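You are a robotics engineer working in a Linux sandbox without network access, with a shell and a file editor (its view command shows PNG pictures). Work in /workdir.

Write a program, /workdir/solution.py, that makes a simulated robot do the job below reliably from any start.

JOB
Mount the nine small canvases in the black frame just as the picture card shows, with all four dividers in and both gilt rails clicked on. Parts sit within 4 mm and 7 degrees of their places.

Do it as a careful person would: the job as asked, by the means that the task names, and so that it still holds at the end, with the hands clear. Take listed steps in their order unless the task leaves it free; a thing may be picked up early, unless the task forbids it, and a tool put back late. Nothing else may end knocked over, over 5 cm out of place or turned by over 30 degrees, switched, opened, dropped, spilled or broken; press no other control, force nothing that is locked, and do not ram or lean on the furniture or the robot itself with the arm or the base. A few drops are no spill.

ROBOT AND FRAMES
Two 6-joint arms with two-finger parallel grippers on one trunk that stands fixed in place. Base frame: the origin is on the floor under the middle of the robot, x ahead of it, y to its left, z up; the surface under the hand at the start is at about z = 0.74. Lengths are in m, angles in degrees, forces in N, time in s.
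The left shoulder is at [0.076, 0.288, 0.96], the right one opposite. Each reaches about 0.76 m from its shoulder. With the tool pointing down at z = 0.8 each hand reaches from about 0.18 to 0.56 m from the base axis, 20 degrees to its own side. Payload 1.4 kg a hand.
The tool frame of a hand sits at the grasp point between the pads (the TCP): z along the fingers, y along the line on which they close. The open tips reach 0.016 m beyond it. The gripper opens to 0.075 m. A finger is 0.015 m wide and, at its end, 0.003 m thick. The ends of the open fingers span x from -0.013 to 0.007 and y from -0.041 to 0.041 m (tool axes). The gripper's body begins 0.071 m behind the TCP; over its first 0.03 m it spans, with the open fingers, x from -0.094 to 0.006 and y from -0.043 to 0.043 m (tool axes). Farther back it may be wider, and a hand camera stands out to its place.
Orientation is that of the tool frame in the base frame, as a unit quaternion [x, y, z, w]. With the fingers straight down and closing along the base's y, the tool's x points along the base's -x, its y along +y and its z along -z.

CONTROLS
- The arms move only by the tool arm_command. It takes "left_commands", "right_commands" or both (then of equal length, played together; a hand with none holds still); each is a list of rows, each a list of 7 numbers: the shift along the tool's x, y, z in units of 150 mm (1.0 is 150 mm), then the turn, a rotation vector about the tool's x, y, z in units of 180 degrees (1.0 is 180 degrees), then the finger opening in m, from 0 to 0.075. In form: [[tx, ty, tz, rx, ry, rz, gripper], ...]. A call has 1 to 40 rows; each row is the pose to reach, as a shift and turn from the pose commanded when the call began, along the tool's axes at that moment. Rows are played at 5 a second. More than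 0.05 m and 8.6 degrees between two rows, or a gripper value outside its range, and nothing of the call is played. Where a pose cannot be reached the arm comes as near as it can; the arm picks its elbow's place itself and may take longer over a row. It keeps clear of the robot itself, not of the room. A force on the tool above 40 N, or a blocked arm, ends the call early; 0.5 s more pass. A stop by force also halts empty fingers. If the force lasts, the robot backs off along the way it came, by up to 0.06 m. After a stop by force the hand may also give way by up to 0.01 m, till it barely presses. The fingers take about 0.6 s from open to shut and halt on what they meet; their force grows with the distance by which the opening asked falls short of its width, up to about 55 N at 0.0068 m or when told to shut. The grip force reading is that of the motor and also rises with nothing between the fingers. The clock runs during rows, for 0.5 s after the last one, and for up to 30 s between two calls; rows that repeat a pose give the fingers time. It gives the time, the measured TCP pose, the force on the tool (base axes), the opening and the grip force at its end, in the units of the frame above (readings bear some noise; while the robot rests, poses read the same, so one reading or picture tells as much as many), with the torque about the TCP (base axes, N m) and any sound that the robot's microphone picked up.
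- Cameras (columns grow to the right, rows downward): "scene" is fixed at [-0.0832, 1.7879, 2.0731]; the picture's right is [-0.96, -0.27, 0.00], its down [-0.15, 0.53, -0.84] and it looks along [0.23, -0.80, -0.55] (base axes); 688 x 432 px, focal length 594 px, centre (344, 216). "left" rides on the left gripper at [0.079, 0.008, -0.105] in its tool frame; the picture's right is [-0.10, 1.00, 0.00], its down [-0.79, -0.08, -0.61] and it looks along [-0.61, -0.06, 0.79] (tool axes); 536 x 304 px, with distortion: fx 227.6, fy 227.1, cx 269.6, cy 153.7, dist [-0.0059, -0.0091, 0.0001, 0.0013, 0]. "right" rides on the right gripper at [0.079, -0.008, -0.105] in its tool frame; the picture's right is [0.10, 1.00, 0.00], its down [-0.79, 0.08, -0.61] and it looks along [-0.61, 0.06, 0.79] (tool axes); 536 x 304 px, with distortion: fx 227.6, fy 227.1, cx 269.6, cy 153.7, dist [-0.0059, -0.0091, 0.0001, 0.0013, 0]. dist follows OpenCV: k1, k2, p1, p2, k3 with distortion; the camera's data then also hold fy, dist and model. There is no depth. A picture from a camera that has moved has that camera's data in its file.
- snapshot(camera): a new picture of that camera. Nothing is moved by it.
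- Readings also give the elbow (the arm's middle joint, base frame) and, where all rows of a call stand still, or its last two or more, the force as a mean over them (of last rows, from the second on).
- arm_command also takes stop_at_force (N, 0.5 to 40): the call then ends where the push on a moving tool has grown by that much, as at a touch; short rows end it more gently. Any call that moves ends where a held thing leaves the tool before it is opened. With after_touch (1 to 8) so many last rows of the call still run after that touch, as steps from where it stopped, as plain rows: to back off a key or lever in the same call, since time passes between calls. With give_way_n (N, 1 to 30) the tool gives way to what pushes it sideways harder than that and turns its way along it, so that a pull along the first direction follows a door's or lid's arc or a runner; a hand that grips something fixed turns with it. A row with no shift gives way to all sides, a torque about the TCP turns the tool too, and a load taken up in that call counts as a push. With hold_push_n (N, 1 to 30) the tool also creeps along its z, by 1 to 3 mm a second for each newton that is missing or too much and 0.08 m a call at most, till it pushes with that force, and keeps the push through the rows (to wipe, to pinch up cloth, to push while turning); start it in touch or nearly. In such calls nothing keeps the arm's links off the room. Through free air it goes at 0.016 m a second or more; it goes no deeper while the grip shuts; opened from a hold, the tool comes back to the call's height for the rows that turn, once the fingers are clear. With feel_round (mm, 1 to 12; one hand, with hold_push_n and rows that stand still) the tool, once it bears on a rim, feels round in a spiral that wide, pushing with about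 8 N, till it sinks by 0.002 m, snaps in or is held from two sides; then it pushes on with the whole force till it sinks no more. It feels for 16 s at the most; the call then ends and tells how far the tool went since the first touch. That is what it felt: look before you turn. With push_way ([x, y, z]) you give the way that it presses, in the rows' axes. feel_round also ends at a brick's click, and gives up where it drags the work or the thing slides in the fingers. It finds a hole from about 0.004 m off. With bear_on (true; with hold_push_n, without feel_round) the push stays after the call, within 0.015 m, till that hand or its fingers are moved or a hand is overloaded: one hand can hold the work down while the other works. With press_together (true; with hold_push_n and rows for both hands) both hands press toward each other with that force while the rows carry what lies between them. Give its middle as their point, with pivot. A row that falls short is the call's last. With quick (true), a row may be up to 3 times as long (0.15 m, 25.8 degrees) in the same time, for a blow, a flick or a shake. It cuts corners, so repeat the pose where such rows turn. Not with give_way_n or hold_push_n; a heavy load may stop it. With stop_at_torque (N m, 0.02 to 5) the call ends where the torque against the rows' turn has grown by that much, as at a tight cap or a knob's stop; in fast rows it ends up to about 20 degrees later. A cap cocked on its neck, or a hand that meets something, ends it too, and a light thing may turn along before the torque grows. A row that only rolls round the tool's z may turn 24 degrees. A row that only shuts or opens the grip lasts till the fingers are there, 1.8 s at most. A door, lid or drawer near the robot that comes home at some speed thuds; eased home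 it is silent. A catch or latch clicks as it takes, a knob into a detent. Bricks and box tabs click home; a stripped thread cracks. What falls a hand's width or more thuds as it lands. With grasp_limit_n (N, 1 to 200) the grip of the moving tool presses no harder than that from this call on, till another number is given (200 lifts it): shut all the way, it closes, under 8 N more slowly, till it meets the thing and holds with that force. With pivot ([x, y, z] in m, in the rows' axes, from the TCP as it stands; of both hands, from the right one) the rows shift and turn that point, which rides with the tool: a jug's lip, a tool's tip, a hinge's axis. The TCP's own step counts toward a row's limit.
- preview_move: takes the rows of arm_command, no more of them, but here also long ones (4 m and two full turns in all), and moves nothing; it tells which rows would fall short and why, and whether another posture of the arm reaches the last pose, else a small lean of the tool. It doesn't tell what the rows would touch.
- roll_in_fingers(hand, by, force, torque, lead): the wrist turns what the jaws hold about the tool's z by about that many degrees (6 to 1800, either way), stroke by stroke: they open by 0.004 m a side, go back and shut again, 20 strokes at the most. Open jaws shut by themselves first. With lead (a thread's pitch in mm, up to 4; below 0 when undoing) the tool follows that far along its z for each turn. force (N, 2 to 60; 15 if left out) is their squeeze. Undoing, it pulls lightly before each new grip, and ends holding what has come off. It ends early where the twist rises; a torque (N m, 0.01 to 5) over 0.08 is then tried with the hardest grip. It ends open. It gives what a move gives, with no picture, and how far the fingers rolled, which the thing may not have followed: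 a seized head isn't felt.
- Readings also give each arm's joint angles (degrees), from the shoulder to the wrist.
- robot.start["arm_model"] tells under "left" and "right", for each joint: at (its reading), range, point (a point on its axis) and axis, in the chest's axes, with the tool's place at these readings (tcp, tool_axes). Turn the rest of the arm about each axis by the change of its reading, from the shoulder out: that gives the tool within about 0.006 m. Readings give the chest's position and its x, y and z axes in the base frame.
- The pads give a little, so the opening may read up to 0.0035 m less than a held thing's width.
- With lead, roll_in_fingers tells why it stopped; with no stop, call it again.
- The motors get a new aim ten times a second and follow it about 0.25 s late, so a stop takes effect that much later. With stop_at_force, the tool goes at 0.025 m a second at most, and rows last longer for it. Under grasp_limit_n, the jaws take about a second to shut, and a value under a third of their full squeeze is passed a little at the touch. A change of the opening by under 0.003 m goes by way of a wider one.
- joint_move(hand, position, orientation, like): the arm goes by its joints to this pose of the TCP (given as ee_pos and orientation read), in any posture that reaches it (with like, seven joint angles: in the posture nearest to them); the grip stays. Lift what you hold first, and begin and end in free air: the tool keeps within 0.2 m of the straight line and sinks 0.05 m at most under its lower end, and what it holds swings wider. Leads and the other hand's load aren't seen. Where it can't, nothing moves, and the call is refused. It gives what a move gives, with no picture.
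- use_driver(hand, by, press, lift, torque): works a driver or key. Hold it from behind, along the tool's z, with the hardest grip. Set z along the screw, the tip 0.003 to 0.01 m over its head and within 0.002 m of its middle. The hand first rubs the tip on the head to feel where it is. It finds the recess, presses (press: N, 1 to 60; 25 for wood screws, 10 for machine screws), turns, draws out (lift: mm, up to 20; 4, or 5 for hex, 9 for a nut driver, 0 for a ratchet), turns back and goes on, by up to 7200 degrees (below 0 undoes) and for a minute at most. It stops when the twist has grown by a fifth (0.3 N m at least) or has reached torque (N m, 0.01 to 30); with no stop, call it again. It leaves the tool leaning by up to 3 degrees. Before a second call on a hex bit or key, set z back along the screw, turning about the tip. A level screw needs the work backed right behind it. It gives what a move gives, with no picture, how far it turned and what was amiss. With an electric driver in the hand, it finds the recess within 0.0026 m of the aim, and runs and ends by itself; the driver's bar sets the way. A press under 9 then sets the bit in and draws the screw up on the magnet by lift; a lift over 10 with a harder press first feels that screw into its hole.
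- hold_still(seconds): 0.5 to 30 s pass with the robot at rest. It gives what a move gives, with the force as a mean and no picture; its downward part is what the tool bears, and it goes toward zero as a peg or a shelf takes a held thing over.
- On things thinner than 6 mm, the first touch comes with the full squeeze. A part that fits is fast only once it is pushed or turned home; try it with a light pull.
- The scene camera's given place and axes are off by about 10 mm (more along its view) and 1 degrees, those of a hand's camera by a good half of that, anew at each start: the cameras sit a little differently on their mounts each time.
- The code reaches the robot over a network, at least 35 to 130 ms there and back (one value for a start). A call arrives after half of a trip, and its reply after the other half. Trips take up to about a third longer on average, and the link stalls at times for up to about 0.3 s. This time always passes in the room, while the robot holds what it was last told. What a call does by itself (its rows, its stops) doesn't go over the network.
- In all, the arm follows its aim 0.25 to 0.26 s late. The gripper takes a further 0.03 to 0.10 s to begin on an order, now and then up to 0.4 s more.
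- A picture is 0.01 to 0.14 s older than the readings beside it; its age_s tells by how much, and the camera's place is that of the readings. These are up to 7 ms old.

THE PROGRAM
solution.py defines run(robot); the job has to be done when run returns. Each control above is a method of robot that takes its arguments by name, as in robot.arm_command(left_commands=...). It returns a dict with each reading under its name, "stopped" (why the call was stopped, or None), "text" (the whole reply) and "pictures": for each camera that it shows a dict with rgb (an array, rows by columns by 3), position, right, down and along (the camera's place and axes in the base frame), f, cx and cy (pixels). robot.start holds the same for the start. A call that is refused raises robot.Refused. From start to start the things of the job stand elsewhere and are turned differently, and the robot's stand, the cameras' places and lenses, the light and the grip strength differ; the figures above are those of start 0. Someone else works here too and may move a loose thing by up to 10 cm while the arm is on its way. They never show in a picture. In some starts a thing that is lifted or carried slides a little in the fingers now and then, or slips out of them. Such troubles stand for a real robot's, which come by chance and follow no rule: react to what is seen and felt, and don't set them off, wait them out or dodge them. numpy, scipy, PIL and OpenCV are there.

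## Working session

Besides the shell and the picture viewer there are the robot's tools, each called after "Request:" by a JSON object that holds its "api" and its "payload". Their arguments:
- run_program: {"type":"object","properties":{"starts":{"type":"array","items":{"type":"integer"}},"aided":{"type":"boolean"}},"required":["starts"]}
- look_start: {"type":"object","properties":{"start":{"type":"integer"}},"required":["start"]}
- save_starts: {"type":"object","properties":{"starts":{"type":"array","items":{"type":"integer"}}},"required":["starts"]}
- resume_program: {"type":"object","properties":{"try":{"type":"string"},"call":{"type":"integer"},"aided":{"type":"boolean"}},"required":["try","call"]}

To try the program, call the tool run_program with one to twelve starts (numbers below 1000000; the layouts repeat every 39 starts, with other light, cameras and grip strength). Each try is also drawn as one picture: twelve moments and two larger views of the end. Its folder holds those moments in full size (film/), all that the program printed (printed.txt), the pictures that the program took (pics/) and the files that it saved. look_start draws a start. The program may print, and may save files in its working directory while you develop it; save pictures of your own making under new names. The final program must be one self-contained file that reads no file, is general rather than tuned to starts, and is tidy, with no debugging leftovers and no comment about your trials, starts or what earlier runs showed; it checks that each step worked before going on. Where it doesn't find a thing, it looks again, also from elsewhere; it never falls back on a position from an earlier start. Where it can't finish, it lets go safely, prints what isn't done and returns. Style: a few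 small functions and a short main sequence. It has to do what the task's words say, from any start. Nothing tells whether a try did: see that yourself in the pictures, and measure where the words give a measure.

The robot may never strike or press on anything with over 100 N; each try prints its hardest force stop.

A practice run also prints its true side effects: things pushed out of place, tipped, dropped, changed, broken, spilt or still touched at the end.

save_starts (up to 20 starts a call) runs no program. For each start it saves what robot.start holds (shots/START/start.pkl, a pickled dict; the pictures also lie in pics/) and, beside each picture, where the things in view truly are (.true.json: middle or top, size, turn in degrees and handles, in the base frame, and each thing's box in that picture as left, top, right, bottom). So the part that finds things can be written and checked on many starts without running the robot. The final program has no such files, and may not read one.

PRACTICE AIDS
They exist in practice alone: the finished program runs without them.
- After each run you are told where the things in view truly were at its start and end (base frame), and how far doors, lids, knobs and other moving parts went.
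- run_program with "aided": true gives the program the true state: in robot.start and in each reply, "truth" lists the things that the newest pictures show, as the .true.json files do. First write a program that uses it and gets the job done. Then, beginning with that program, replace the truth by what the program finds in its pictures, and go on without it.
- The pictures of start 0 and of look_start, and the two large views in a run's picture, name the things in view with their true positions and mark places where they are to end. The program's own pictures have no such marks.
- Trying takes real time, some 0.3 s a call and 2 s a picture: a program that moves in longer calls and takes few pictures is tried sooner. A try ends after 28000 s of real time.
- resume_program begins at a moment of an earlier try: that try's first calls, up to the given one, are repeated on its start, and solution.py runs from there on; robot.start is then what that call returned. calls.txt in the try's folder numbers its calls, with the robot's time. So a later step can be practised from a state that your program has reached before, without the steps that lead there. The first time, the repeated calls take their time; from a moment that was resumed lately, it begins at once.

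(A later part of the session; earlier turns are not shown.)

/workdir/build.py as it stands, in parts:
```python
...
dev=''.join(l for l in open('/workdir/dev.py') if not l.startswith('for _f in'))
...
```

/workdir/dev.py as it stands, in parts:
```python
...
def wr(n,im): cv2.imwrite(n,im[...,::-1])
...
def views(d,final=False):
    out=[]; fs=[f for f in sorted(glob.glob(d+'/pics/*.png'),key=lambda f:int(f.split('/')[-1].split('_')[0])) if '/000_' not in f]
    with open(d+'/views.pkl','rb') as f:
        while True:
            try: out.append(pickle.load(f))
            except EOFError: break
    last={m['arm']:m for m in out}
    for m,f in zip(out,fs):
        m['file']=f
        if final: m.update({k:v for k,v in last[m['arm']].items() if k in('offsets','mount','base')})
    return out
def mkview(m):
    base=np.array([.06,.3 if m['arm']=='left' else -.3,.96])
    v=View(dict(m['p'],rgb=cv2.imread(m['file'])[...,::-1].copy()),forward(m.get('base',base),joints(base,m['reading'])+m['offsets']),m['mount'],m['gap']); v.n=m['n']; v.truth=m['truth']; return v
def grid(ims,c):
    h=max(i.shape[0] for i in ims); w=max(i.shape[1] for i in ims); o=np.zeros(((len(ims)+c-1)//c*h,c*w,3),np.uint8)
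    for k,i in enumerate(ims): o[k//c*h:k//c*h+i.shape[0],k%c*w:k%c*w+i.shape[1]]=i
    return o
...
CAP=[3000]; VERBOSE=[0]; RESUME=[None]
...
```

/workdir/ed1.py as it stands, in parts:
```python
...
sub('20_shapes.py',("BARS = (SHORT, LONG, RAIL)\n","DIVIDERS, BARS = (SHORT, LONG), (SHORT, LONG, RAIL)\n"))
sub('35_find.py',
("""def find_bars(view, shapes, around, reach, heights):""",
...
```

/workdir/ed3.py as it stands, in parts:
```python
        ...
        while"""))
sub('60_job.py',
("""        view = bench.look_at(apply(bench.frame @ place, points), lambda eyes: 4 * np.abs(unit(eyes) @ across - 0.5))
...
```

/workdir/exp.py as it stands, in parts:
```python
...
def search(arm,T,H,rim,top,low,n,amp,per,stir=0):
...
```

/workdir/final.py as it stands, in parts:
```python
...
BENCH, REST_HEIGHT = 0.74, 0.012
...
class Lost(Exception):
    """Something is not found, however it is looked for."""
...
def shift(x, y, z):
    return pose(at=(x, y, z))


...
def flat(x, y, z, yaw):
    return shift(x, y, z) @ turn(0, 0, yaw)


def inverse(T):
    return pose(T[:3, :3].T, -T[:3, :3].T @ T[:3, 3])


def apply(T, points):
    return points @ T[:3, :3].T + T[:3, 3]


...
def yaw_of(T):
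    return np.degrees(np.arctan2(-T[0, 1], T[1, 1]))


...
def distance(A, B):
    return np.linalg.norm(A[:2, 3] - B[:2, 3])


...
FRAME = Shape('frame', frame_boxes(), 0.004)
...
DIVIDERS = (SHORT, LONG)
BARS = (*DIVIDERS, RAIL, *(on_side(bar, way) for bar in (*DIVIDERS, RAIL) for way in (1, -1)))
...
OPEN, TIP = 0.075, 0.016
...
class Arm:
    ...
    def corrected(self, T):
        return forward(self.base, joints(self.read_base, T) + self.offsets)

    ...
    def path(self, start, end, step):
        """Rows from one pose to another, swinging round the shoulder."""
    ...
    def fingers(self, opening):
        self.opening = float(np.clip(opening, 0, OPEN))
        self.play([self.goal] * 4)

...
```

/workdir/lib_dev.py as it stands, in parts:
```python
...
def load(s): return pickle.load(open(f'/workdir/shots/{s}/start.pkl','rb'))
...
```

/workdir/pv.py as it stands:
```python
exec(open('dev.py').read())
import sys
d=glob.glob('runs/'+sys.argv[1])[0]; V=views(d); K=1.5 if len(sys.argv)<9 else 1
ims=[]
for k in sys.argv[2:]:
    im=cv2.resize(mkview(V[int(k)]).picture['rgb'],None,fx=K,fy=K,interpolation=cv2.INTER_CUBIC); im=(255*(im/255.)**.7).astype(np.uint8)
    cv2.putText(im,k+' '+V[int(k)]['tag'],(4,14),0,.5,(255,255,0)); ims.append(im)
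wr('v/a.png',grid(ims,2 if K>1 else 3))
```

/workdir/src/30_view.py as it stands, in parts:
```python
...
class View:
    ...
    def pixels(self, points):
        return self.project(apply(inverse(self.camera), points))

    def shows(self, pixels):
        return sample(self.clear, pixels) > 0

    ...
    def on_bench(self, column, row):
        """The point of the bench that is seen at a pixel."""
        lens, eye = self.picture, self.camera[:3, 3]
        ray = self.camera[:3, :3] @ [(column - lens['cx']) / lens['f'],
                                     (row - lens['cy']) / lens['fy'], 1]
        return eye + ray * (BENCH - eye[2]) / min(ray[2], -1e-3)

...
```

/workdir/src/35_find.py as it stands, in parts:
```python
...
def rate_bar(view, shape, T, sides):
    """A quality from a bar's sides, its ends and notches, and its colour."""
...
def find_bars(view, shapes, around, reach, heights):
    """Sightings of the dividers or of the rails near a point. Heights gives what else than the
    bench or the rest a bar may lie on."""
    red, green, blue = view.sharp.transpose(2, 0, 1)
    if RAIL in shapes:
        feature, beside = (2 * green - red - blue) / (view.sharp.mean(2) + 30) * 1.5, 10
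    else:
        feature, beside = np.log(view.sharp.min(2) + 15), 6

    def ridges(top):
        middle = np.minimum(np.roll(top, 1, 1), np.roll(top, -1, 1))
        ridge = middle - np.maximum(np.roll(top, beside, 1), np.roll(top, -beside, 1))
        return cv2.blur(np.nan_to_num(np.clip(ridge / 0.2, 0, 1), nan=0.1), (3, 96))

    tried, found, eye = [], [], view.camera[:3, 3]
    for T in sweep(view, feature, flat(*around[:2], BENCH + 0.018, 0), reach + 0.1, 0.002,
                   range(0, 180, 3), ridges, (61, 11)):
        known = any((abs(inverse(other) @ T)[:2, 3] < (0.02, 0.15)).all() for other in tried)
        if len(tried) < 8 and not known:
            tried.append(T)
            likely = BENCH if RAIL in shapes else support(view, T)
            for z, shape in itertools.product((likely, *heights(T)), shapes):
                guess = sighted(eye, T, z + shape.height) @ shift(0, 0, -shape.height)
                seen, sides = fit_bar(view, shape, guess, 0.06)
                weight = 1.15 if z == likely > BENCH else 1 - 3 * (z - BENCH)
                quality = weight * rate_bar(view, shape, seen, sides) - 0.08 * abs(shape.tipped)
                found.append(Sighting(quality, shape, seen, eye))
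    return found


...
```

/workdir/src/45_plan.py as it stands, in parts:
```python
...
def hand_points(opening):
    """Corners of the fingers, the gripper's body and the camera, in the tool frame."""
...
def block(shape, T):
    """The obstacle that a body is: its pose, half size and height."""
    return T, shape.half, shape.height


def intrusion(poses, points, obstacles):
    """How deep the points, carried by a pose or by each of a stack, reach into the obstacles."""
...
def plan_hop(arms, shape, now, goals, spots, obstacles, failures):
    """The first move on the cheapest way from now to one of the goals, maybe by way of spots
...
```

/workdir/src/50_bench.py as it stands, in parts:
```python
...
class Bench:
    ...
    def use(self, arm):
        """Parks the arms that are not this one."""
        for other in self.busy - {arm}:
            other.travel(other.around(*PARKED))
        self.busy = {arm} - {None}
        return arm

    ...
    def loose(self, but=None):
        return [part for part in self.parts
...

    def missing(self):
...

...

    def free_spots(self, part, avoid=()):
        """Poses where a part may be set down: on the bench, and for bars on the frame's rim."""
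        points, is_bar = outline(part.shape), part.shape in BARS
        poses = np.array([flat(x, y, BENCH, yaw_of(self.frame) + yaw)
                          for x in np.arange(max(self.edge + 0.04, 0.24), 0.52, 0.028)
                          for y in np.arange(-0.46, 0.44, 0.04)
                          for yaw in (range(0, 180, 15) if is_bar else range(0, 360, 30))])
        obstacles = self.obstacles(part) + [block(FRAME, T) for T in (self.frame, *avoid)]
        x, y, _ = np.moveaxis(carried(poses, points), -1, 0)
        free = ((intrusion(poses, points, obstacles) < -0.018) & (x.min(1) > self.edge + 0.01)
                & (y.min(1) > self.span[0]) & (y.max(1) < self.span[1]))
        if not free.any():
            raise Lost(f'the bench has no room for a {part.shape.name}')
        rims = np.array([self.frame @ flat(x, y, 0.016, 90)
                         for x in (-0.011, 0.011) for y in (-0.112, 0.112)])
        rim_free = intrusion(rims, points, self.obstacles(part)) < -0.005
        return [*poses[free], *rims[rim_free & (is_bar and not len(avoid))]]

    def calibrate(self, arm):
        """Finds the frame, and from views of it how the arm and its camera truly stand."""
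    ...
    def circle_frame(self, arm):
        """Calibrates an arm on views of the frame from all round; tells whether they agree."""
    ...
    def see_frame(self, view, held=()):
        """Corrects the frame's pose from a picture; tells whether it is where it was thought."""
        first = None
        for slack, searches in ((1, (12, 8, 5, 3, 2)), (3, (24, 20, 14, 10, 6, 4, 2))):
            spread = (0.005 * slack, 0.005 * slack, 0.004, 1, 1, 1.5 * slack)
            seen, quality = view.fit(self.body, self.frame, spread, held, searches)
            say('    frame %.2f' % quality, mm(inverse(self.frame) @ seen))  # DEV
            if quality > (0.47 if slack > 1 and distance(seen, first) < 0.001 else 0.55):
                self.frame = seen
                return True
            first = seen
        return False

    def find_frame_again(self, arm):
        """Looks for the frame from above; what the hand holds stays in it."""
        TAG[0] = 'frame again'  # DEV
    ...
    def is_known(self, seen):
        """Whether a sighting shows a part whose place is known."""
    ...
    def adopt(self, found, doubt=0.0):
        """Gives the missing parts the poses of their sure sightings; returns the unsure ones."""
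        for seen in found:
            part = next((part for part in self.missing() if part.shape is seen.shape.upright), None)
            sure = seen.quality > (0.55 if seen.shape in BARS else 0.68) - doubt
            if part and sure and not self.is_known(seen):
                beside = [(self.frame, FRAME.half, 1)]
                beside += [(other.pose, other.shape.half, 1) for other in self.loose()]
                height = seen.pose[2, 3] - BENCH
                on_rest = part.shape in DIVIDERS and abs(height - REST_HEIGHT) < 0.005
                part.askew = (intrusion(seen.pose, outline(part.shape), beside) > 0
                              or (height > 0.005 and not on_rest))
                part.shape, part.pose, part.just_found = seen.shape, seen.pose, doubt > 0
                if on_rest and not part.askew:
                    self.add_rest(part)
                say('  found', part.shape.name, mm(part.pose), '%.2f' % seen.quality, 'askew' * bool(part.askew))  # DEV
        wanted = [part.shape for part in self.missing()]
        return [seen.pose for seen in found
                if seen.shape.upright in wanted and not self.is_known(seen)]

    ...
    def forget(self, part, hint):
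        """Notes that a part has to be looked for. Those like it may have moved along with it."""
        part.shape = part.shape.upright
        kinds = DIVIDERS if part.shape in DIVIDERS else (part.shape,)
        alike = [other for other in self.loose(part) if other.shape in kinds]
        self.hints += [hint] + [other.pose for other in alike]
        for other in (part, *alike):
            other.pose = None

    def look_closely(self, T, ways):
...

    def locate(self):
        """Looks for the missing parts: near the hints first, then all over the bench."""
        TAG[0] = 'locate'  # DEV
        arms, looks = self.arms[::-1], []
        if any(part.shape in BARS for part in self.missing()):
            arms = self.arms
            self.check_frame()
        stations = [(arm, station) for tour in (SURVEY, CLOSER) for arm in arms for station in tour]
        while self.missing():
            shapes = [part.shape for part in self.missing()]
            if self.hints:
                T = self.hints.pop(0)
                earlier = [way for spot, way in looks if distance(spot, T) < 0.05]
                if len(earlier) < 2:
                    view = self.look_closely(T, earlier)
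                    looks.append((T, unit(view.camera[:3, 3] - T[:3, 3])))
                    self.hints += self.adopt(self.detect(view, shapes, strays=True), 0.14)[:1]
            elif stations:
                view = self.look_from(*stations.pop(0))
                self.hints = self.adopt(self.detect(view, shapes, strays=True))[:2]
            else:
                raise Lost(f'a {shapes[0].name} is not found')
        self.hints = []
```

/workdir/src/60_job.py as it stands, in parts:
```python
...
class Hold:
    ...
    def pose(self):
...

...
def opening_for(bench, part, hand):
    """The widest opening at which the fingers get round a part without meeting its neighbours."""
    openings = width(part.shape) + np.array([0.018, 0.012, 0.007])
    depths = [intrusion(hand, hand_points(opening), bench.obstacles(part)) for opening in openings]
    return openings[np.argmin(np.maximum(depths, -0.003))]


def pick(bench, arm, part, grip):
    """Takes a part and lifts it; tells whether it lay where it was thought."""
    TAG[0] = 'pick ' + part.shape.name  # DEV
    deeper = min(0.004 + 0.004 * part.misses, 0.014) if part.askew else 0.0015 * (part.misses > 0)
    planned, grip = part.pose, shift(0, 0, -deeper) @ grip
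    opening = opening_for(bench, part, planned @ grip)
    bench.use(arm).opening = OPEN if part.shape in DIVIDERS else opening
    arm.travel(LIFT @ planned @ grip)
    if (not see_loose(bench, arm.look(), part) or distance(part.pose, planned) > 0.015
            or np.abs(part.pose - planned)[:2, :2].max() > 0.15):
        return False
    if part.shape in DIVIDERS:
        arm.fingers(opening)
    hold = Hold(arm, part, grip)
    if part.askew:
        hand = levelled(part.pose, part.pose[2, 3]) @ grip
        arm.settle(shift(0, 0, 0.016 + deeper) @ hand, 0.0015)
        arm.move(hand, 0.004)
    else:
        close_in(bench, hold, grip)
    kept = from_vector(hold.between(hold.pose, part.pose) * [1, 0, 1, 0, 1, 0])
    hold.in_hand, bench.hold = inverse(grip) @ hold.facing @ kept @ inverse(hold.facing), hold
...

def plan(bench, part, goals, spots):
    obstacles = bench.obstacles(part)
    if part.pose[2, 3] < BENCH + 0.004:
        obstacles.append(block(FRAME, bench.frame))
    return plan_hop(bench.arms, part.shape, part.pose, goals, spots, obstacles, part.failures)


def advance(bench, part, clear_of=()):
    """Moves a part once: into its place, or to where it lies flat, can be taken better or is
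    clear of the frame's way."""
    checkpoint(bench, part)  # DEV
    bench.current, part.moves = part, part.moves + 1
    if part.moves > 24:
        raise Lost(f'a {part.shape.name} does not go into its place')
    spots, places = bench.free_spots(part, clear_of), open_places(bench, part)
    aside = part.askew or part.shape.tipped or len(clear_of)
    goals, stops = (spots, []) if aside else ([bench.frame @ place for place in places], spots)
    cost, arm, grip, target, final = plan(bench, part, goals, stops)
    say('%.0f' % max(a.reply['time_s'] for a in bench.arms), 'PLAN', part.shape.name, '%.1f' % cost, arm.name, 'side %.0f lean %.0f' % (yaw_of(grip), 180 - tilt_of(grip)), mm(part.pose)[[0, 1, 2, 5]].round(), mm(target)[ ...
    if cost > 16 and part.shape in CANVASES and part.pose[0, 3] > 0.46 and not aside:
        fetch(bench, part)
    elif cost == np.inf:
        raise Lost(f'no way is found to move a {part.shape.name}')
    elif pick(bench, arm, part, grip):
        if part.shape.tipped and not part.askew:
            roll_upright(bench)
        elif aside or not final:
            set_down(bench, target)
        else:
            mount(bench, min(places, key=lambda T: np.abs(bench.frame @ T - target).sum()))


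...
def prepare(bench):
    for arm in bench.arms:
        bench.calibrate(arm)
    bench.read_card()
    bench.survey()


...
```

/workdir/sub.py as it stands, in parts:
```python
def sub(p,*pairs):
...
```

View /workdir/v/a.png

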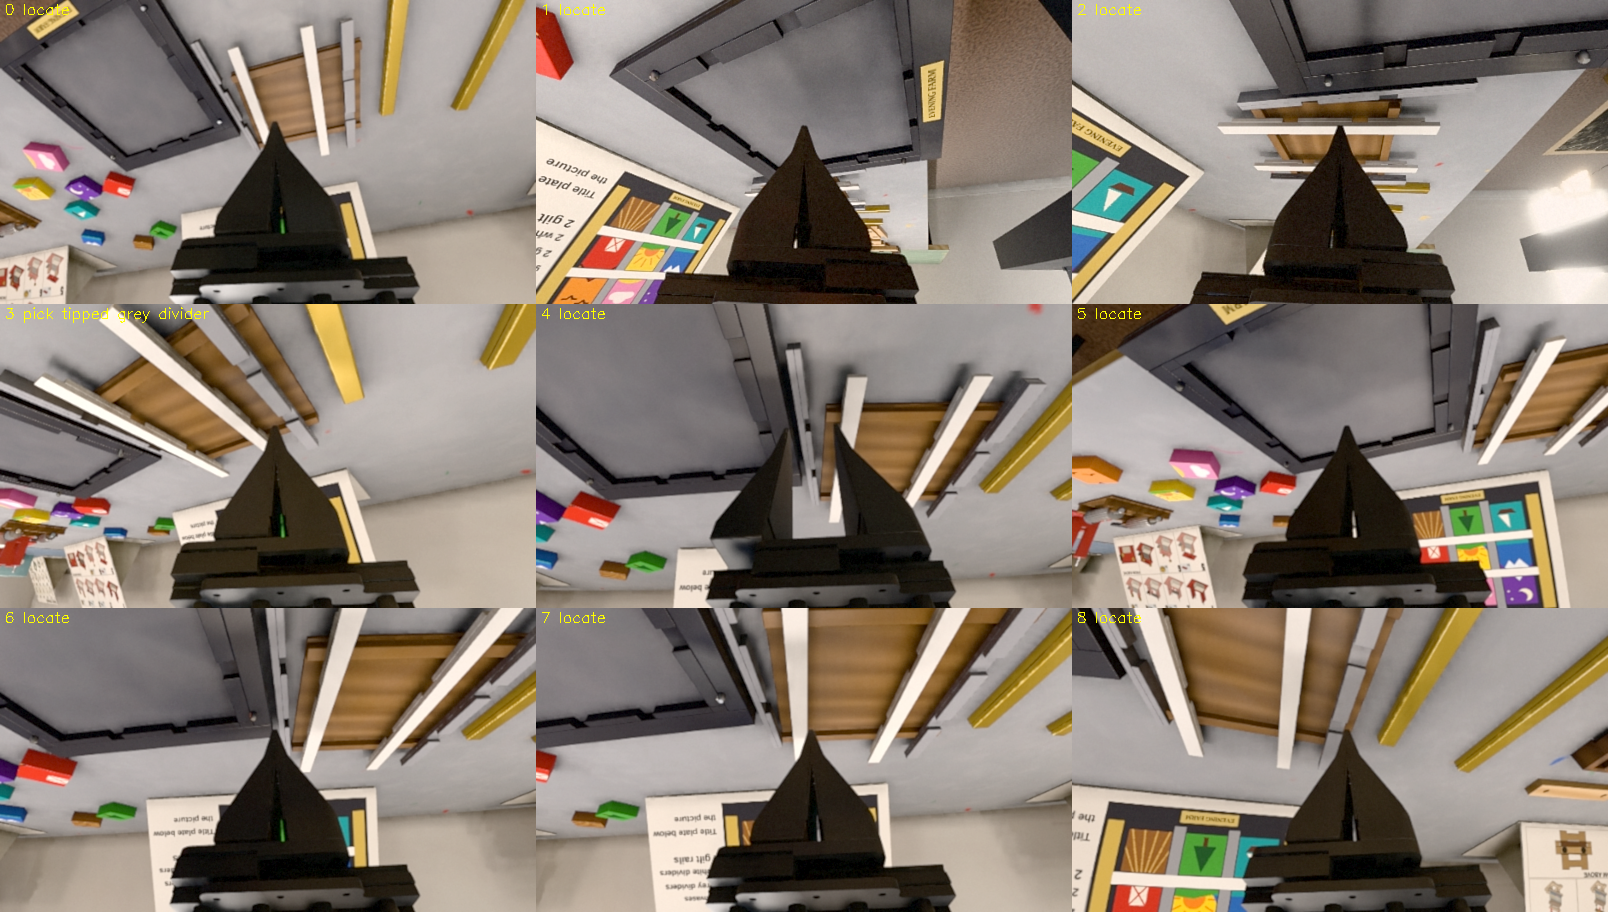

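```bash
cd /workdir && cat > t53.py <<'E'
import glob,re,numpy as np
for f in sorted(glob.glob('runs/03[79]*/log.txt')):
    L=open(f).read().split('\n'); cal={}
    for l in L:
        m=re.match(r'calibrate (\w+) .*\[(.*?)\] \[(.*?)\]',l)
        if m: cal[m[1]]=np.array(m[3].split(),float)
    d=cal['right']-cal['left']; yaw=np.radians(cal['left'][5]); R=np.array([[np.cos(yaw),-np.sin(yaw)],[np.sin(yaw),np.cos(yaw)]])
    arm=None; sw=[]; pend=None
    for l in L:
        m=re.search(r'PLAN .* (left|right) side.*(True|False)',l)
        if m:
            if m[2]=='True':
                pend=(m[1] if arm and arm!=m[1] else None); arm=m[1]
            continue
        m=re.match(r'    frame (0\.\d+) \[(.*?)\]',l)
        if m and pend and float(m[1])>.55:
            v=np.array(m[2].split(),float); s=1 if pend=='right' else -1
            sw.append(np.r_[s*R@v[:2],s*v[2]].round().astype(int).tolist()); pend=None
    print(f[5:-8],d[[0,1,5]].round(1),sw[:5])
E
python3 t53.py
```

```text
037_start17 [-0.9  5.8  0.5] [[0, -1, 1], [1, 8, 1], [-3, 5, 0], [0, 8, 2], [0, 3, 0]]
037_start20 [2.6 8.6 0.2] [[2, 11, -1]]
037_start24 [-5.   7.6  0.4] [[-7, 8, 0], [-4, 9, 0]]
037_start3 [-3.  10.2 -0.7] [[-3, 13, -1], [-2, 13, -2], [1, 2, -1], [0, 0, 0], [0, 0, 0]]
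037_start31 [-1.4 10.7  0.4] [[-3, 12, -2], [-1, 13, 2], [-1, 12, 0], [-1, 12, 2]]
037_start32 [-0.3 -0.8 -0.5] [[-3, 2, -2], [-1, 0, 1], [-2, 0, 1], [-1, 2, 2]]Traceback (most recent call last):
  File "/workdir/t53.py", line 7, in <module>
    d=cal['right']-cal['left']; yaw=np.radians(cal['left'][5]); R=np.array([[np.cos(yaw),-np.sin(yaw)],[np.sin(yaw),np.cos(yaw)]])
      ~~~^^^^^^^^^
KeyError: 'right'
```

```bash
cd /workdir && sed -i "s/^    d=cal\['right'\]/    if len(cal)<2: continue\n    d=cal['right']/" t53.py && python3 t53.py; grep -n "def calibrate(self, arm)" -A42 src/50_bench.py
```

```text
037_start17 [-0.9  5.8  0.5] [[0, -1, 1], [1, 8, 1], [-3, 5, 0], [0, 8, 2], [0, 3, 0]]
037_start20 [2.6 8.6 0.2] [[2, 11, -1]]
037_start24 [-5.   7.6  0.4] [[-7, 8, 0], [-4, 9, 0]]
037_start3 [-3.  10.2 -0.7] [[-3, 13, -1], [-2, 13, -2], [1, 2, -1], [0, 0, 0], [0, 0, 0]]
037_start31 [-1.4 10.7  0.4] [[-3, 12, -2], [-1, 13, 2], [-1, 12, 0], [-1, 12, 2]]
037_start32 [-0.3 -0.8 -0.5] [[-3, 2, -2], [-1, 0, 1], [-2, 0, 1], [-1, 2, 2]]
037_start34 [ 0.5 12.   0.5] [[-2, 11, 1], [1, 13, 2], [2, 9, 0]]
037_start35 [ 1.8 13.9  1.2] [[-2, 0, -1], [3, 14, -1], [1, 12, -1], [2, 14, 0], [2, 14, 1]]
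037_start36 [0.6 1.9 0.2] [[2, 2, -1], [2, 3, -1], [1, 1, -1], [-1, 0, 1], [2, 3, -1]]
037_start38 [-1.5  8.2 -0.1] [[-4, 9, 1], [-1, 11, 0], [1, 7, -2]]
037_start8 [-4.3  4.2 -0.1] [[-7, 4, 0], [-7, 5, -1], [-5, 6, 0], [-6, 5, 1], [-6, 4, 0]]
039_start107 [-6.2  0.3  0. ] [[3, 1, 1], [-5, 4, 0], [-6, 2, 1], [-4, 1, 0], [1, 0, -2]]
039_start110 [ 7.2 -0.9 -0.4] [[7, 1, -1], [6, -1, 1], [5, -1, 0], [7, 0, 4]]
039_start111 [-3.4 -5.6 -0.3] [[-3, -4, -1], [-4, -5, -1]]
039_start113 [1.1 7.4 0.9] [[2, 7, -2], [-2, 7, 1], [-1, 8, 1]]
039_start120 [-4.5  9.1 -1. ] [[-3, 12, -3], [-2, 8, -2], [-5, 13, -2]]
039_start123 [-4.4 -3.1  0.8] [[-4, 0, 0], [-4, -1, 0]]
039_start125 [-3.   7.9 -0.1] [[-4, 9, -1], [-5, 8, -1], [-5, 10, 0], [-4, 7, 0], [-4, 8, 1]]
039_start128 [-1.7 12.3 -0.2] [[-1, 12, 0], [-1, 16, 0], [-1, 8, -1], [-1, 13, 1]]
039_start130 [ 0.  -2.3  0.4] [[0, -4, -1], [1, -3, 0], [0, 2, 0], [1, -1, 1], [1, 0, -2]]
039_start134 [0.5 7.  0.7] [[1, -1, 1], [2, 7, 0], [0, 7, -1], [2, 9, 1], [0, 4, -1]]
039_start135 [1.1 5.  0.5] [[1, 6, 0], [2, 6, 1], [3, 1, 1]]
039_start136 [-0.4  2.5  0.5] [[0, 3, -1], [-2, 5, 0]]
114:    def calibrate(self, arm):
115-        """Finds the frame, and from views of it how the arm and its camera truly stand."""
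116-        TAG[0] = 'calibrate'  # DEV
117-        views = [self.look_from(arm, station) for station in SEARCH[:3]]
118-        arm.find_mount(views)
119-        arm.opening = 0
120-        for view in itertools.chain(views, (self.look_from(arm, station) for station in SEARCH)):
121-            frame, quality = find_frame(view, FRAME, view.on_bench(268, 110), 1)
122-            if quality > 0.6:
123-                self.frame = frame
124-                if any(self.circle_frame(arm) for _ in range(2)):
125-                    return
126-        raise Lost(f'the {arm.name} camera does not find the frame')
127-
128-    def circle_frame(self, arm):
129-        """Calibrates an arm on views of the frame from all round; tells whether they agree."""
130-        centre, sightings, misfit = self.frame[:3, 3], [], np.inf
131-        bearing = np.degrees(np.arctan2(*(centre - arm.base)[1::-1]))
132-        for yaw, lean, away in CALIBRATION:
133-            with contextlib.suppress(Trouble):
134-                arm.travel(arm.within(facing(centre, bearing + yaw, lean, away, 28)))
135-            view = arm.look()
136-            if sightings:
137-                spread, searches = [0.015] * 3 + [4] * 3, (16, 10, 6, 4, 3, 2)
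138-                seen, quality = view.fit(FRAME, self.frame, spread, (), searches)
139-            else:
140-                seen, quality = find_frame(view, FRAME, centre, 1)
141-            if quality > (0.5 if sightings else 0.6):
142-                guess = levelled(self.frame if sightings else seen, BENCH)
143-                sightings.append((arm.reading, inverse(view.camera) @ seen))
144-                self.frame, misfit = arm.calibrate(sightings, guess)
145-        say('calibrate', arm.name, len(sightings), '%.2f' % misfit, arm.offsets, mm(self.frame))  # DEV
146-        return len(sightings) >= 6 and misfit < 2.5
147-
148-    def see_frame(self, view, held=()):
149-        """Corrects the frame's pose from a picture; tells whether it is where it was thought."""
150-        first = None
151-        for slack, searches in ((1, (12, 8, 5, 3, 2)), (3, (24, 20, 14, 10, 6, 4, 2))):
152-            spread = (0.005 * slack, 0.005 * slack, 0.004, 1, 1, 1.5 * slack)
153-            seen, quality = view.fit(self.body, self.frame, spread, held, searches)
154-            say('    frame %.2f' % quality, mm(inverse(self.frame) @ seen))  # DEV
155-            if quality > (0.47 if slack > 1 and distance(seen, first) < 0.001 else 0.55):
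156-                self.frame = seen
```

```bash
cd /workdir && python3 - <<'E'
from sub import sub
sub('50_bench.py',
('''                if any(self.circle_frame(arm) for _ in range(2)):
                    return
        raise Lost(f'the {arm.name} camera does not find the frame')
''','''                if any(self.circle_frame(arm) for _ in range(2)):
                    return self.frame
        raise Lost(f'the {arm.name} camera does not find the frame')

    def calibrate_both(self):
        """Calibrates the arms and, if the frame has stayed, lets them agree on where it is."""
        left, right = [self.calibrate(arm) for arm in self.arms]
        if distance(left, right) < 0.02:
            half = (right - left)[:3, 3] / 2
            self.frame = shift(*-half) @ right
            for arm in self.arms:
                arm.base = arm.base + arm.side * half
                arm.goal = arm.corrected(arm.aim)
'''),
('''            sure = seen.quality > (0.55 if seen.shape in BARS else 0.68) - doubt
            if part and sure and not self.is_known(seen):
''','''            least = 0.8 if seen.shape.tipped else 0.55 if seen.shape in BARS else 0.68
            if part and seen.quality > least - doubt and not self.is_known(seen):
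'''),
('''    def free_spots(self, part, avoid=()):
''','''    def beside(self, part):
        """What the fingers have to keep clear of as they take a part."""
        outside = intrusion(part.pose, np.zeros((1, 3)), [(self.frame, FRAME.half, 1)]) < 0
        return self.obstacles(part) + [block(FRAME, self.frame)] * int(outside)

    def free_spots(self, part, avoid=()):
'''),
('''    def locate(self):
        """Looks for the missing parts: near the hints first, then all over the bench."""
''','''    def locate(self):
        """Finds the missing parts. If one does not turn up, another may have been taken for it."""
        if not self.search():
            self.forget(self.missing()[0], self.frame)
            if not self.search():
                raise Lost(f'a {self.missing()[0].shape.name} is not found')

    def search(self):
        """Looks for the missing parts near the hints, then all over; tells whether all show."""
'''),
('''                raise Lost(f'a {shapes[0].name} is not found')
        self.hints = []
''','''                return False
        self.hints = []
        return True
'''),
("        alike = [other for other in self.loose(part) if other.shape in kinds]\n","        alike = [other for other in self.loose(part) if other.shape.upright in kinds]\n"),
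("        part.shape = part.shape.upright\n        kinds = DIVIDERS if part.shape in DIVIDERS else (part.shape,)\n","        kinds = DIVIDERS if part.shape.upright in DIVIDERS else (part.shape.upright,)\n"),
("            other.pose = None\n","            other.shape, other.pose = other.shape.upright, None\n"))
sub('35_find.py',("rate_bar(view, shape, seen, sides) - 0.08 * abs(shape.tipped)","rate_bar(view, shape, seen, sides) - 0.05 * abs(shape.tipped)"))
sub('60_job.py',
("hand_points(opening), bench.obstacles(part)) for opening in openings]","hand_points(opening), bench.beside(part)) for opening in openings]"),
('''    opening = opening_for(bench, part, planned @ grip)
    bench.use(arm).opening = OPEN if part.shape in DIVIDERS else opening
''','''    is_divider = part.shape.upright in DIVIDERS
    bench.use(arm).opening = OPEN if is_divider else opening_for(bench, part, planned @ grip)
'''),
('''    if part.shape in DIVIDERS:
        arm.fingers(opening)
''','''    if is_divider:
        arm.fingers(opening_for(bench, part, part.pose @ grip))
'''),
('''def plan(bench, part, goals, spots):
    obstacles = bench.obstacles(part)
    if part.pose[2, 3] < BENCH + 0.004:
        obstacles.append(block(FRAME, bench.frame))
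    return plan_hop(bench.arms, part.shape, part.pose, goals, spots, obstacles, part.failures)


''',''),
("    cost, arm, grip, target, final = plan(bench, part, goals, stops)\n","    cost, arm, grip, target, final = plan_hop(bench.arms, part.shape, part.pose, goals, stops,\n                                              bench.beside(part), part.failures)\n"),
('''    for arm in bench.arms:
        bench.calibrate(arm)
''','''    bench.calibrate_both()
'''))
E
python3 build.py; grep -n "plan(" src/*.py t34.py; cat > solution.py <<'E'
exec(open('/workdir/dev.py').read())
RESUME[0]='039_start120/state_118.pkl'
CAP[0]=700
_restore=restore
def restore(robot,path):
    b=_restore(robot,path)
    for arm in b.arms: arm.base=arm.base+arm.side*np.array([-.0022,.0045,0]); arm.goal=arm.corrected(arm.aim)
    p=min(b.loose(),key=lambda p:distance(p.pose,flat(.48,0,0,0))); b.forget(p,p.pose); return b
E
```

```text
2053 lines; longest 100 over 100: 0
t34.py:24:            p=min(bl,key=lambda p:p.pose[1,3]); c,arm,G,spot,_=plan(b,p,b.free_spots(p,way),[]); p.pose=spot; out+='clr%.0f '%c
t34.py:30:            places=open_places(b,p); c,arm,G,T,done=plan(b,p,[b.frame@P for P in places],b.free_spots(p))
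```

Request:
{"api": "resume_program", "payload": {"try": "039_start120", "call": 118, "aided": true}}

```text
start 120: the program ran to its end; ended at 714 s after 172 calls; force stops 0; side effects: none; picture: runs/041_start120/film.png
truly, at the start (base frame, m): floater frame middle [0.538, -0.135, 0.751], turned -90.0 degrees; short divider middle [0.518, 0.161, 0.757], turned -96.0 degrees; long divider middle [0.513, 0.117, 0.757], turned -96.0 degrees; short divider middle [0.509, 0.073, 0.757], turned -96.0 degrees; long divider middle [0.505, 0.029, 0.757], turned -96.0 degrees; moon canvas middle [0.542, -0.386, 0.751], turned 94.0 degrees; cloud canvas middle [0.448, -0.37, 0.751], turned -33.0 degrees; bird canvas middle [0.395, -0.524, 0.751], turned 69.0 degrees; mountain canvas middle [0.718, -0.571, 0.751], turned -134.0 degrees; sun canvas middle [0.503, -0.494, 0.751], turned -105.0 degrees; barn canvas middle [0.56, -0.309, 0.751], turned 125.0 degrees; lake canvas middle [0.602, -0.47, 0.751], turned -1.0 degrees; tree canvas middle [0.752, -0.354, 0.751], turned -67.0 degrees; field canvas middle [0.795, -0.458, 0.751], turned -36.0 degrees; gilt rail middle [0.476, 0.223, 0.747], turned -96.0 degrees; gilt rail middle [0.509, 0.341, 0.747], turned -104.0 degrees
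truly, at the end (base frame, m): floater frame middle [0.408, -0.138, 0.751], turned -90.0 degrees; short divider middle [0.517, 0.161, 0.757], turned -96.0 degrees; long divider middle [0.513, 0.117, 0.757], turned -96.0 degrees; short divider middle [0.416, 0.303, 0.747], turned -107.0 degrees; long divider middle [0.504, 0.03, 0.757], turned -96.0 degrees; moon canvas middle [0.542, -0.386, 0.751], turned 94.0 degrees; cloud canvas middle [0.448, -0.37, 0.751], turned -33.0 degrees; bird canvas middle [0.395, -0.524, 0.751], turned 69.0 degrees; mountain canvas middle [0.718, -0.571, 0.751], turned -134.0 degrees; sun canvas middle [0.503, -0.494, 0.751], turned -105.0 degrees; barn canvas middle [0.56, -0.309, 0.751], turned 125.0 degrees; lake canvas middle [0.602, -0.47, 0.751], turned -1.0 degrees; tree canvas middle [0.752, -0.354, 0.751], turned -67.0 degrees; field canvas middle [0.795, -0.458, 0.751], turned -36.0 degrees; gilt rail middle [0.476, 0.223, 0.747], turned -96.0 degrees; gilt rail middle [0.509, 0.341, 0.747], turned -104.0 degrees
A step is taken again: the fingers missed the tipped grey divider
A step is taken again: the fingers missed the grey divider
A step is taken again: the fingers do not get round the tipped grey divider
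Stopped: dev time cap
Not mounted: grey divider, white divider, grey divider, white divider, moon canvas, cloud canvas, bird canvas, mountain canvas, sun canvas, barn canvas, lake canvas, tree canvas, field canvas, gilt rail, gilt rail. Rails clicked on: 0.
```

```bash
cd /workdir && grep -v "settle\|    frame\|found white\|anchor" runs/041_start120/log.txt | cut -c1-170 | head -90
```

```text
  found tipped grey divider [482.21  -2.39 745.29  -0.06   0.01  89.92] 0.83 askew
  found grey divider [516.78 164.18 751.67   0.18   0.07  85.06] 0.98 
CHECKPOINT 126 tipped grey divider
257 PLAN tipped grey divider 7.7 left side -90 lean 8 [482.  -2. 745.  90.] [ 300. -122.  756.    0.] False askew
    loose 0.86 [ 1.1   3.83 -1.64  0.06  0.04  0.58] ends 0.79 T(-1 0 -3 tilt 90/0) n 3
    gap 0.0
  TROUBLE the fingers missed the tipped grey divider
  found tipped grey divider [482.31  -0.4  743.16   0.05   0.13  89.82] 0.87 
  found grey divider [452.42 159.14 761.88   0.05   0.01  84.75] 0.46 askew
CHECKPOINT 143 grey divider
301 PLAN grey divider 0.0 left side -90 lean 0 [452. 159. 762.  85.] [335. 140. 740.   0.] False askew
    loose 0.56 [10.75 -0.06 -0.78  0.01 -0.02  0.08] ends 0.05 T(-3 -64 -9 tilt 0/0) n 7
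    gap 0.0
  TROUBLE the fingers missed the grey divider
  found grey divider [517.93 165.81 751.35   0.21   0.09  85.17] 1.03 
  found tipped grey divider [480.15  -0.37 741.2   -0.05   0.01  90.53] 0.81 
CHECKPOINT 167 tipped grey divider
377 PLAN tipped grey divider 6.9 left side -90 lean 8 [480.  -0. 741.  91.] [ 300. -123.  756.    0.] False 
    loose 0.88 [-0.04  0.14  1.2  -0.02  0.01 -0.11] ends 0.83 T(-2 2 -2 tilt 90/0) n 14
    at 0.86 [ -1.87   3.46 -10.95   0.56   0.13  -0.12] T(-2 1 -1 tilt 90/0) n 15
    at 0.87 [ -1.97   3.31 -11.4    0.16   0.35  -0.09] T(-2 1 -1 tilt 90/0) n 16
  TROUBLE the fingers do not get round the tipped grey divider
CHECKPOINT 181 tipped grey divider
416 PLAN tipped grey divider 6.4 right side -90 lean 8 [479.   0. 741.  90.] [ 335. -380.  740.    0.] False 
    loose 0.93 [ 1.68 -5.06  0.34  0.04 -0.61 -0.74] ends 0.83 T(-4 6 -1 tilt 90/1) n 17
    at 0.72 [-0.21  0.52  1.4   0.79 -0.15 -1.44] T(-3 6 -1 tilt 90/1) n 18
    gap 9.0
    held 0.80 [ 0.02 -0.41 -0.08  0.01  0.02 -0.41] T(-5 -4 -2 tilt 91/1) n 19
   roll 21.1 [419.   300.   740.     0.     0.    75.36] [ 58.45  72.74  59.65  -0.75   4.78 -78.33]
   edge down [ 0.4   7.53 -2.11 -1.71  0.33 -0.03]
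  found grey divider [515.09 163.72 747.56   0.3    0.13  85.15] 0.97 
  found grey divider [516.7  164.29 751.73   0.2    0.05  84.93] 1.00 
END cpu 117 calls 290
```

View /workdir/runs/041_start120/film.png

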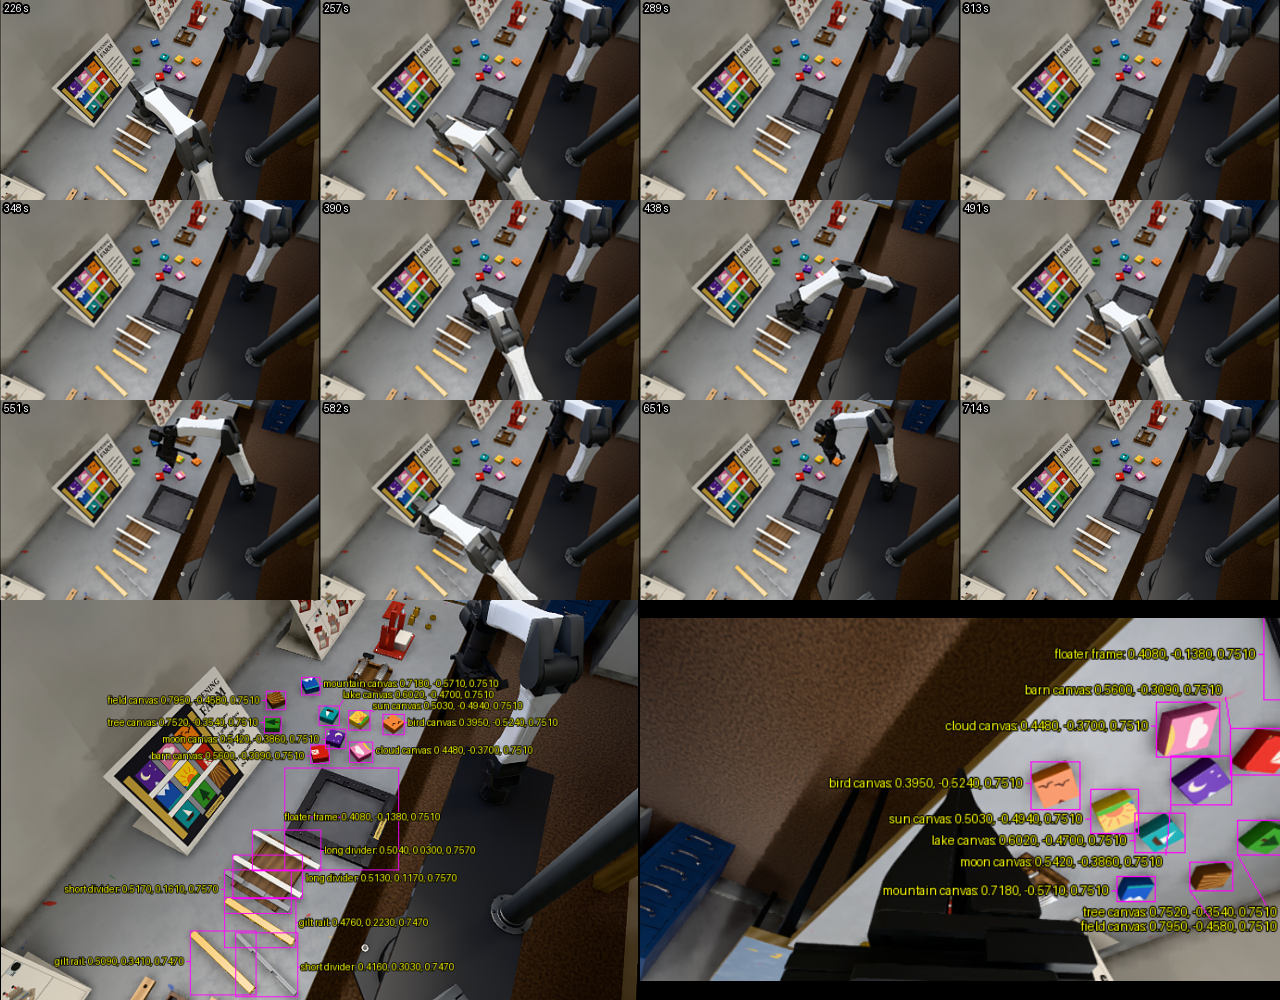

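```bash
cd /workdir && sed -i "s#if '/000_' not in f\]#if int(f.split('/')[-1].split('_')[0])>0]#" dev.py && ls runs/041_start120/pics | head -5; python3 - <<'E'
exec(open('dev.py').read())
import glob
d='runs/041_start120'
fs=sorted(glob.glob(d+'/pics/*.png'),key=lambda f:int(f.split('/')[-1].split('_')[0]))
print(len(fs),fs[:3]); 
n=0
with open(d+'/views.pkl','rb') as f:
    while True:
        try: pickle.load(f); n+=1
        except EOFError: break
print(n)
E
python3 - <<'E'
d=open('/workdir/dev.py').read()
d=d.replace("    for m,f in zip(out,fs):","    for m,f in zip(out,fs[len(fs)-len(out):] if len(fs)>len(out) else fs):")
open('/workdir/dev.py','w').write(d)
E
cd /workdir; python3 pv.py 041_start120 15 18 19 20 21 22 23 24 25
```

```text
144_left.json
144_left.png
147_right.json
147_right.png
150_right.json
63 ['runs/041_start120/pics/144_left.png', 'runs/041_start120/pics/147_right.png', 'runs/041_start120/pics/150_right.png']
62
```

View /workdir/v/a.png

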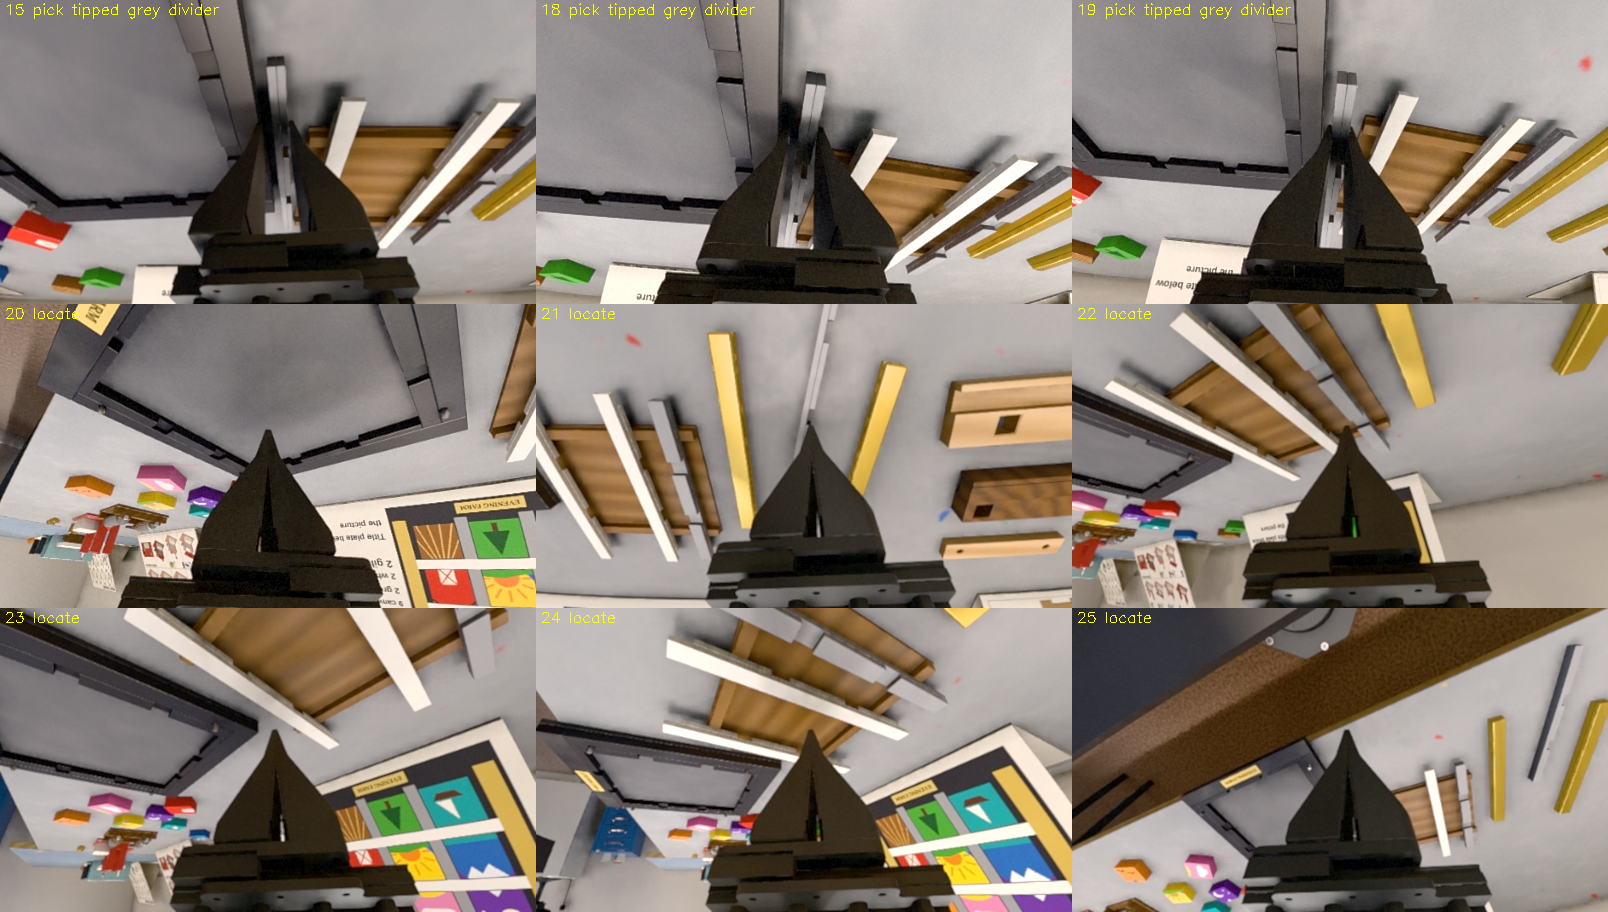

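```bash
cd /workdir && cat > t54.py <<'E'
exec(open('dev.py').read())
import sys,random
say=lambda *a:0
if not os.path.exists('bench_div.pkl'):
    out=[]
    for d in sorted(glob.glob('runs/03[3-7]_*'))+['runs/041_start120']:
        try: V=views(d)
        except Exception: continue
        got=[]
        for m in V:
            for t in m['truth'] or []:
                if t['name']=='short divider' and t['centre'][2]<.7485 and m['n']>20:
                    v=mkview(m); T=flat(*t['centre'][:2],BENCH,t['yaw'])
                    line=apply(T,np.linspace((0,-.098,.01),(0,.098,.01),30)); line2=apply(T,np.linspace((-.098,0,.01),(.098,0,.01),30))
                    if v.shows(v.pixels(line2)).mean()>.75 and np.linalg.norm(v.camera[:3,3]-T[:3,3])<.42 and m['gap']<.005: got.append((d,m,t))
        random.Random(1).shuffle(got); out+=got[:(14 if '041' in d else 4)]
    pickle.dump(out,open('bench_div.pkl','wb'))
out=pickle.load(open('bench_div.pkl','rb')); res=[]; ims=[]
for d,m,t in out:
    v=mkview(m); c=np.array(t['centre'])
    f=find_bars(v,[b for b in BARS if b.upright in DIVIDERS],v.on_bench(268,90),.3,lambda T:())
    near=[s for s in f if np.linalg.norm(s.pose[:2,3]-c[:2])<.08 and abs(((yaw_of(s.pose)-t['yaw'])%180)-90)<8 and abs(apply(inverse(s.pose),c)[0])<.02]
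    b=max(near,key=lambda s:s.quality,default=None)
    print(d[5:],m['n'],'tilt %.0f'%t['tilt'],'dist %.2f'%np.linalg.norm(v.camera[:3,3]-c),b and '%.2f %s %s %s'%(b.quality,b.shape.name,b.shape.tipped,(apply(inverse(b.pose),c)*1000).round()))
    res.append(bool(b) and b.quality>.41 and b.shape.upright is SHORT)
    im=v.picture['rgb'].copy(); cv2.circle(im,tuple(v.pixels(c).astype(int)),8,(0,255,0) if res[-1] else (255,0,0),1); ims.append(im)
print(sum(res),len(res)); wr('v/a.png',grid([i for i,r in zip(ims,res) if not r][:12],3))
E
time python3 t54.py
```

```text
033_start8 57 tilt 0 dist 0.32 -0.05 tipped grey divider -1 [-20.  64.  -8.]
033_start8 76 tilt 0 dist 0.25 None
033_start8 75 tilt 0 dist 0.27 None
033_start8 56 tilt 0 dist 0.35 None
041_start120 43 tilt 90 dist 0.37 None
041_start120 45 tilt 90 dist 0.31 None
041_start120 46 tilt 90 dist 0.37 None
041_start120 21 tilt 90 dist 0.20 None
041_start120 41 tilt 90 dist 0.29 None
0 9
real	0m10.352s
user	0m10.417s
sys	0m0.205s
```

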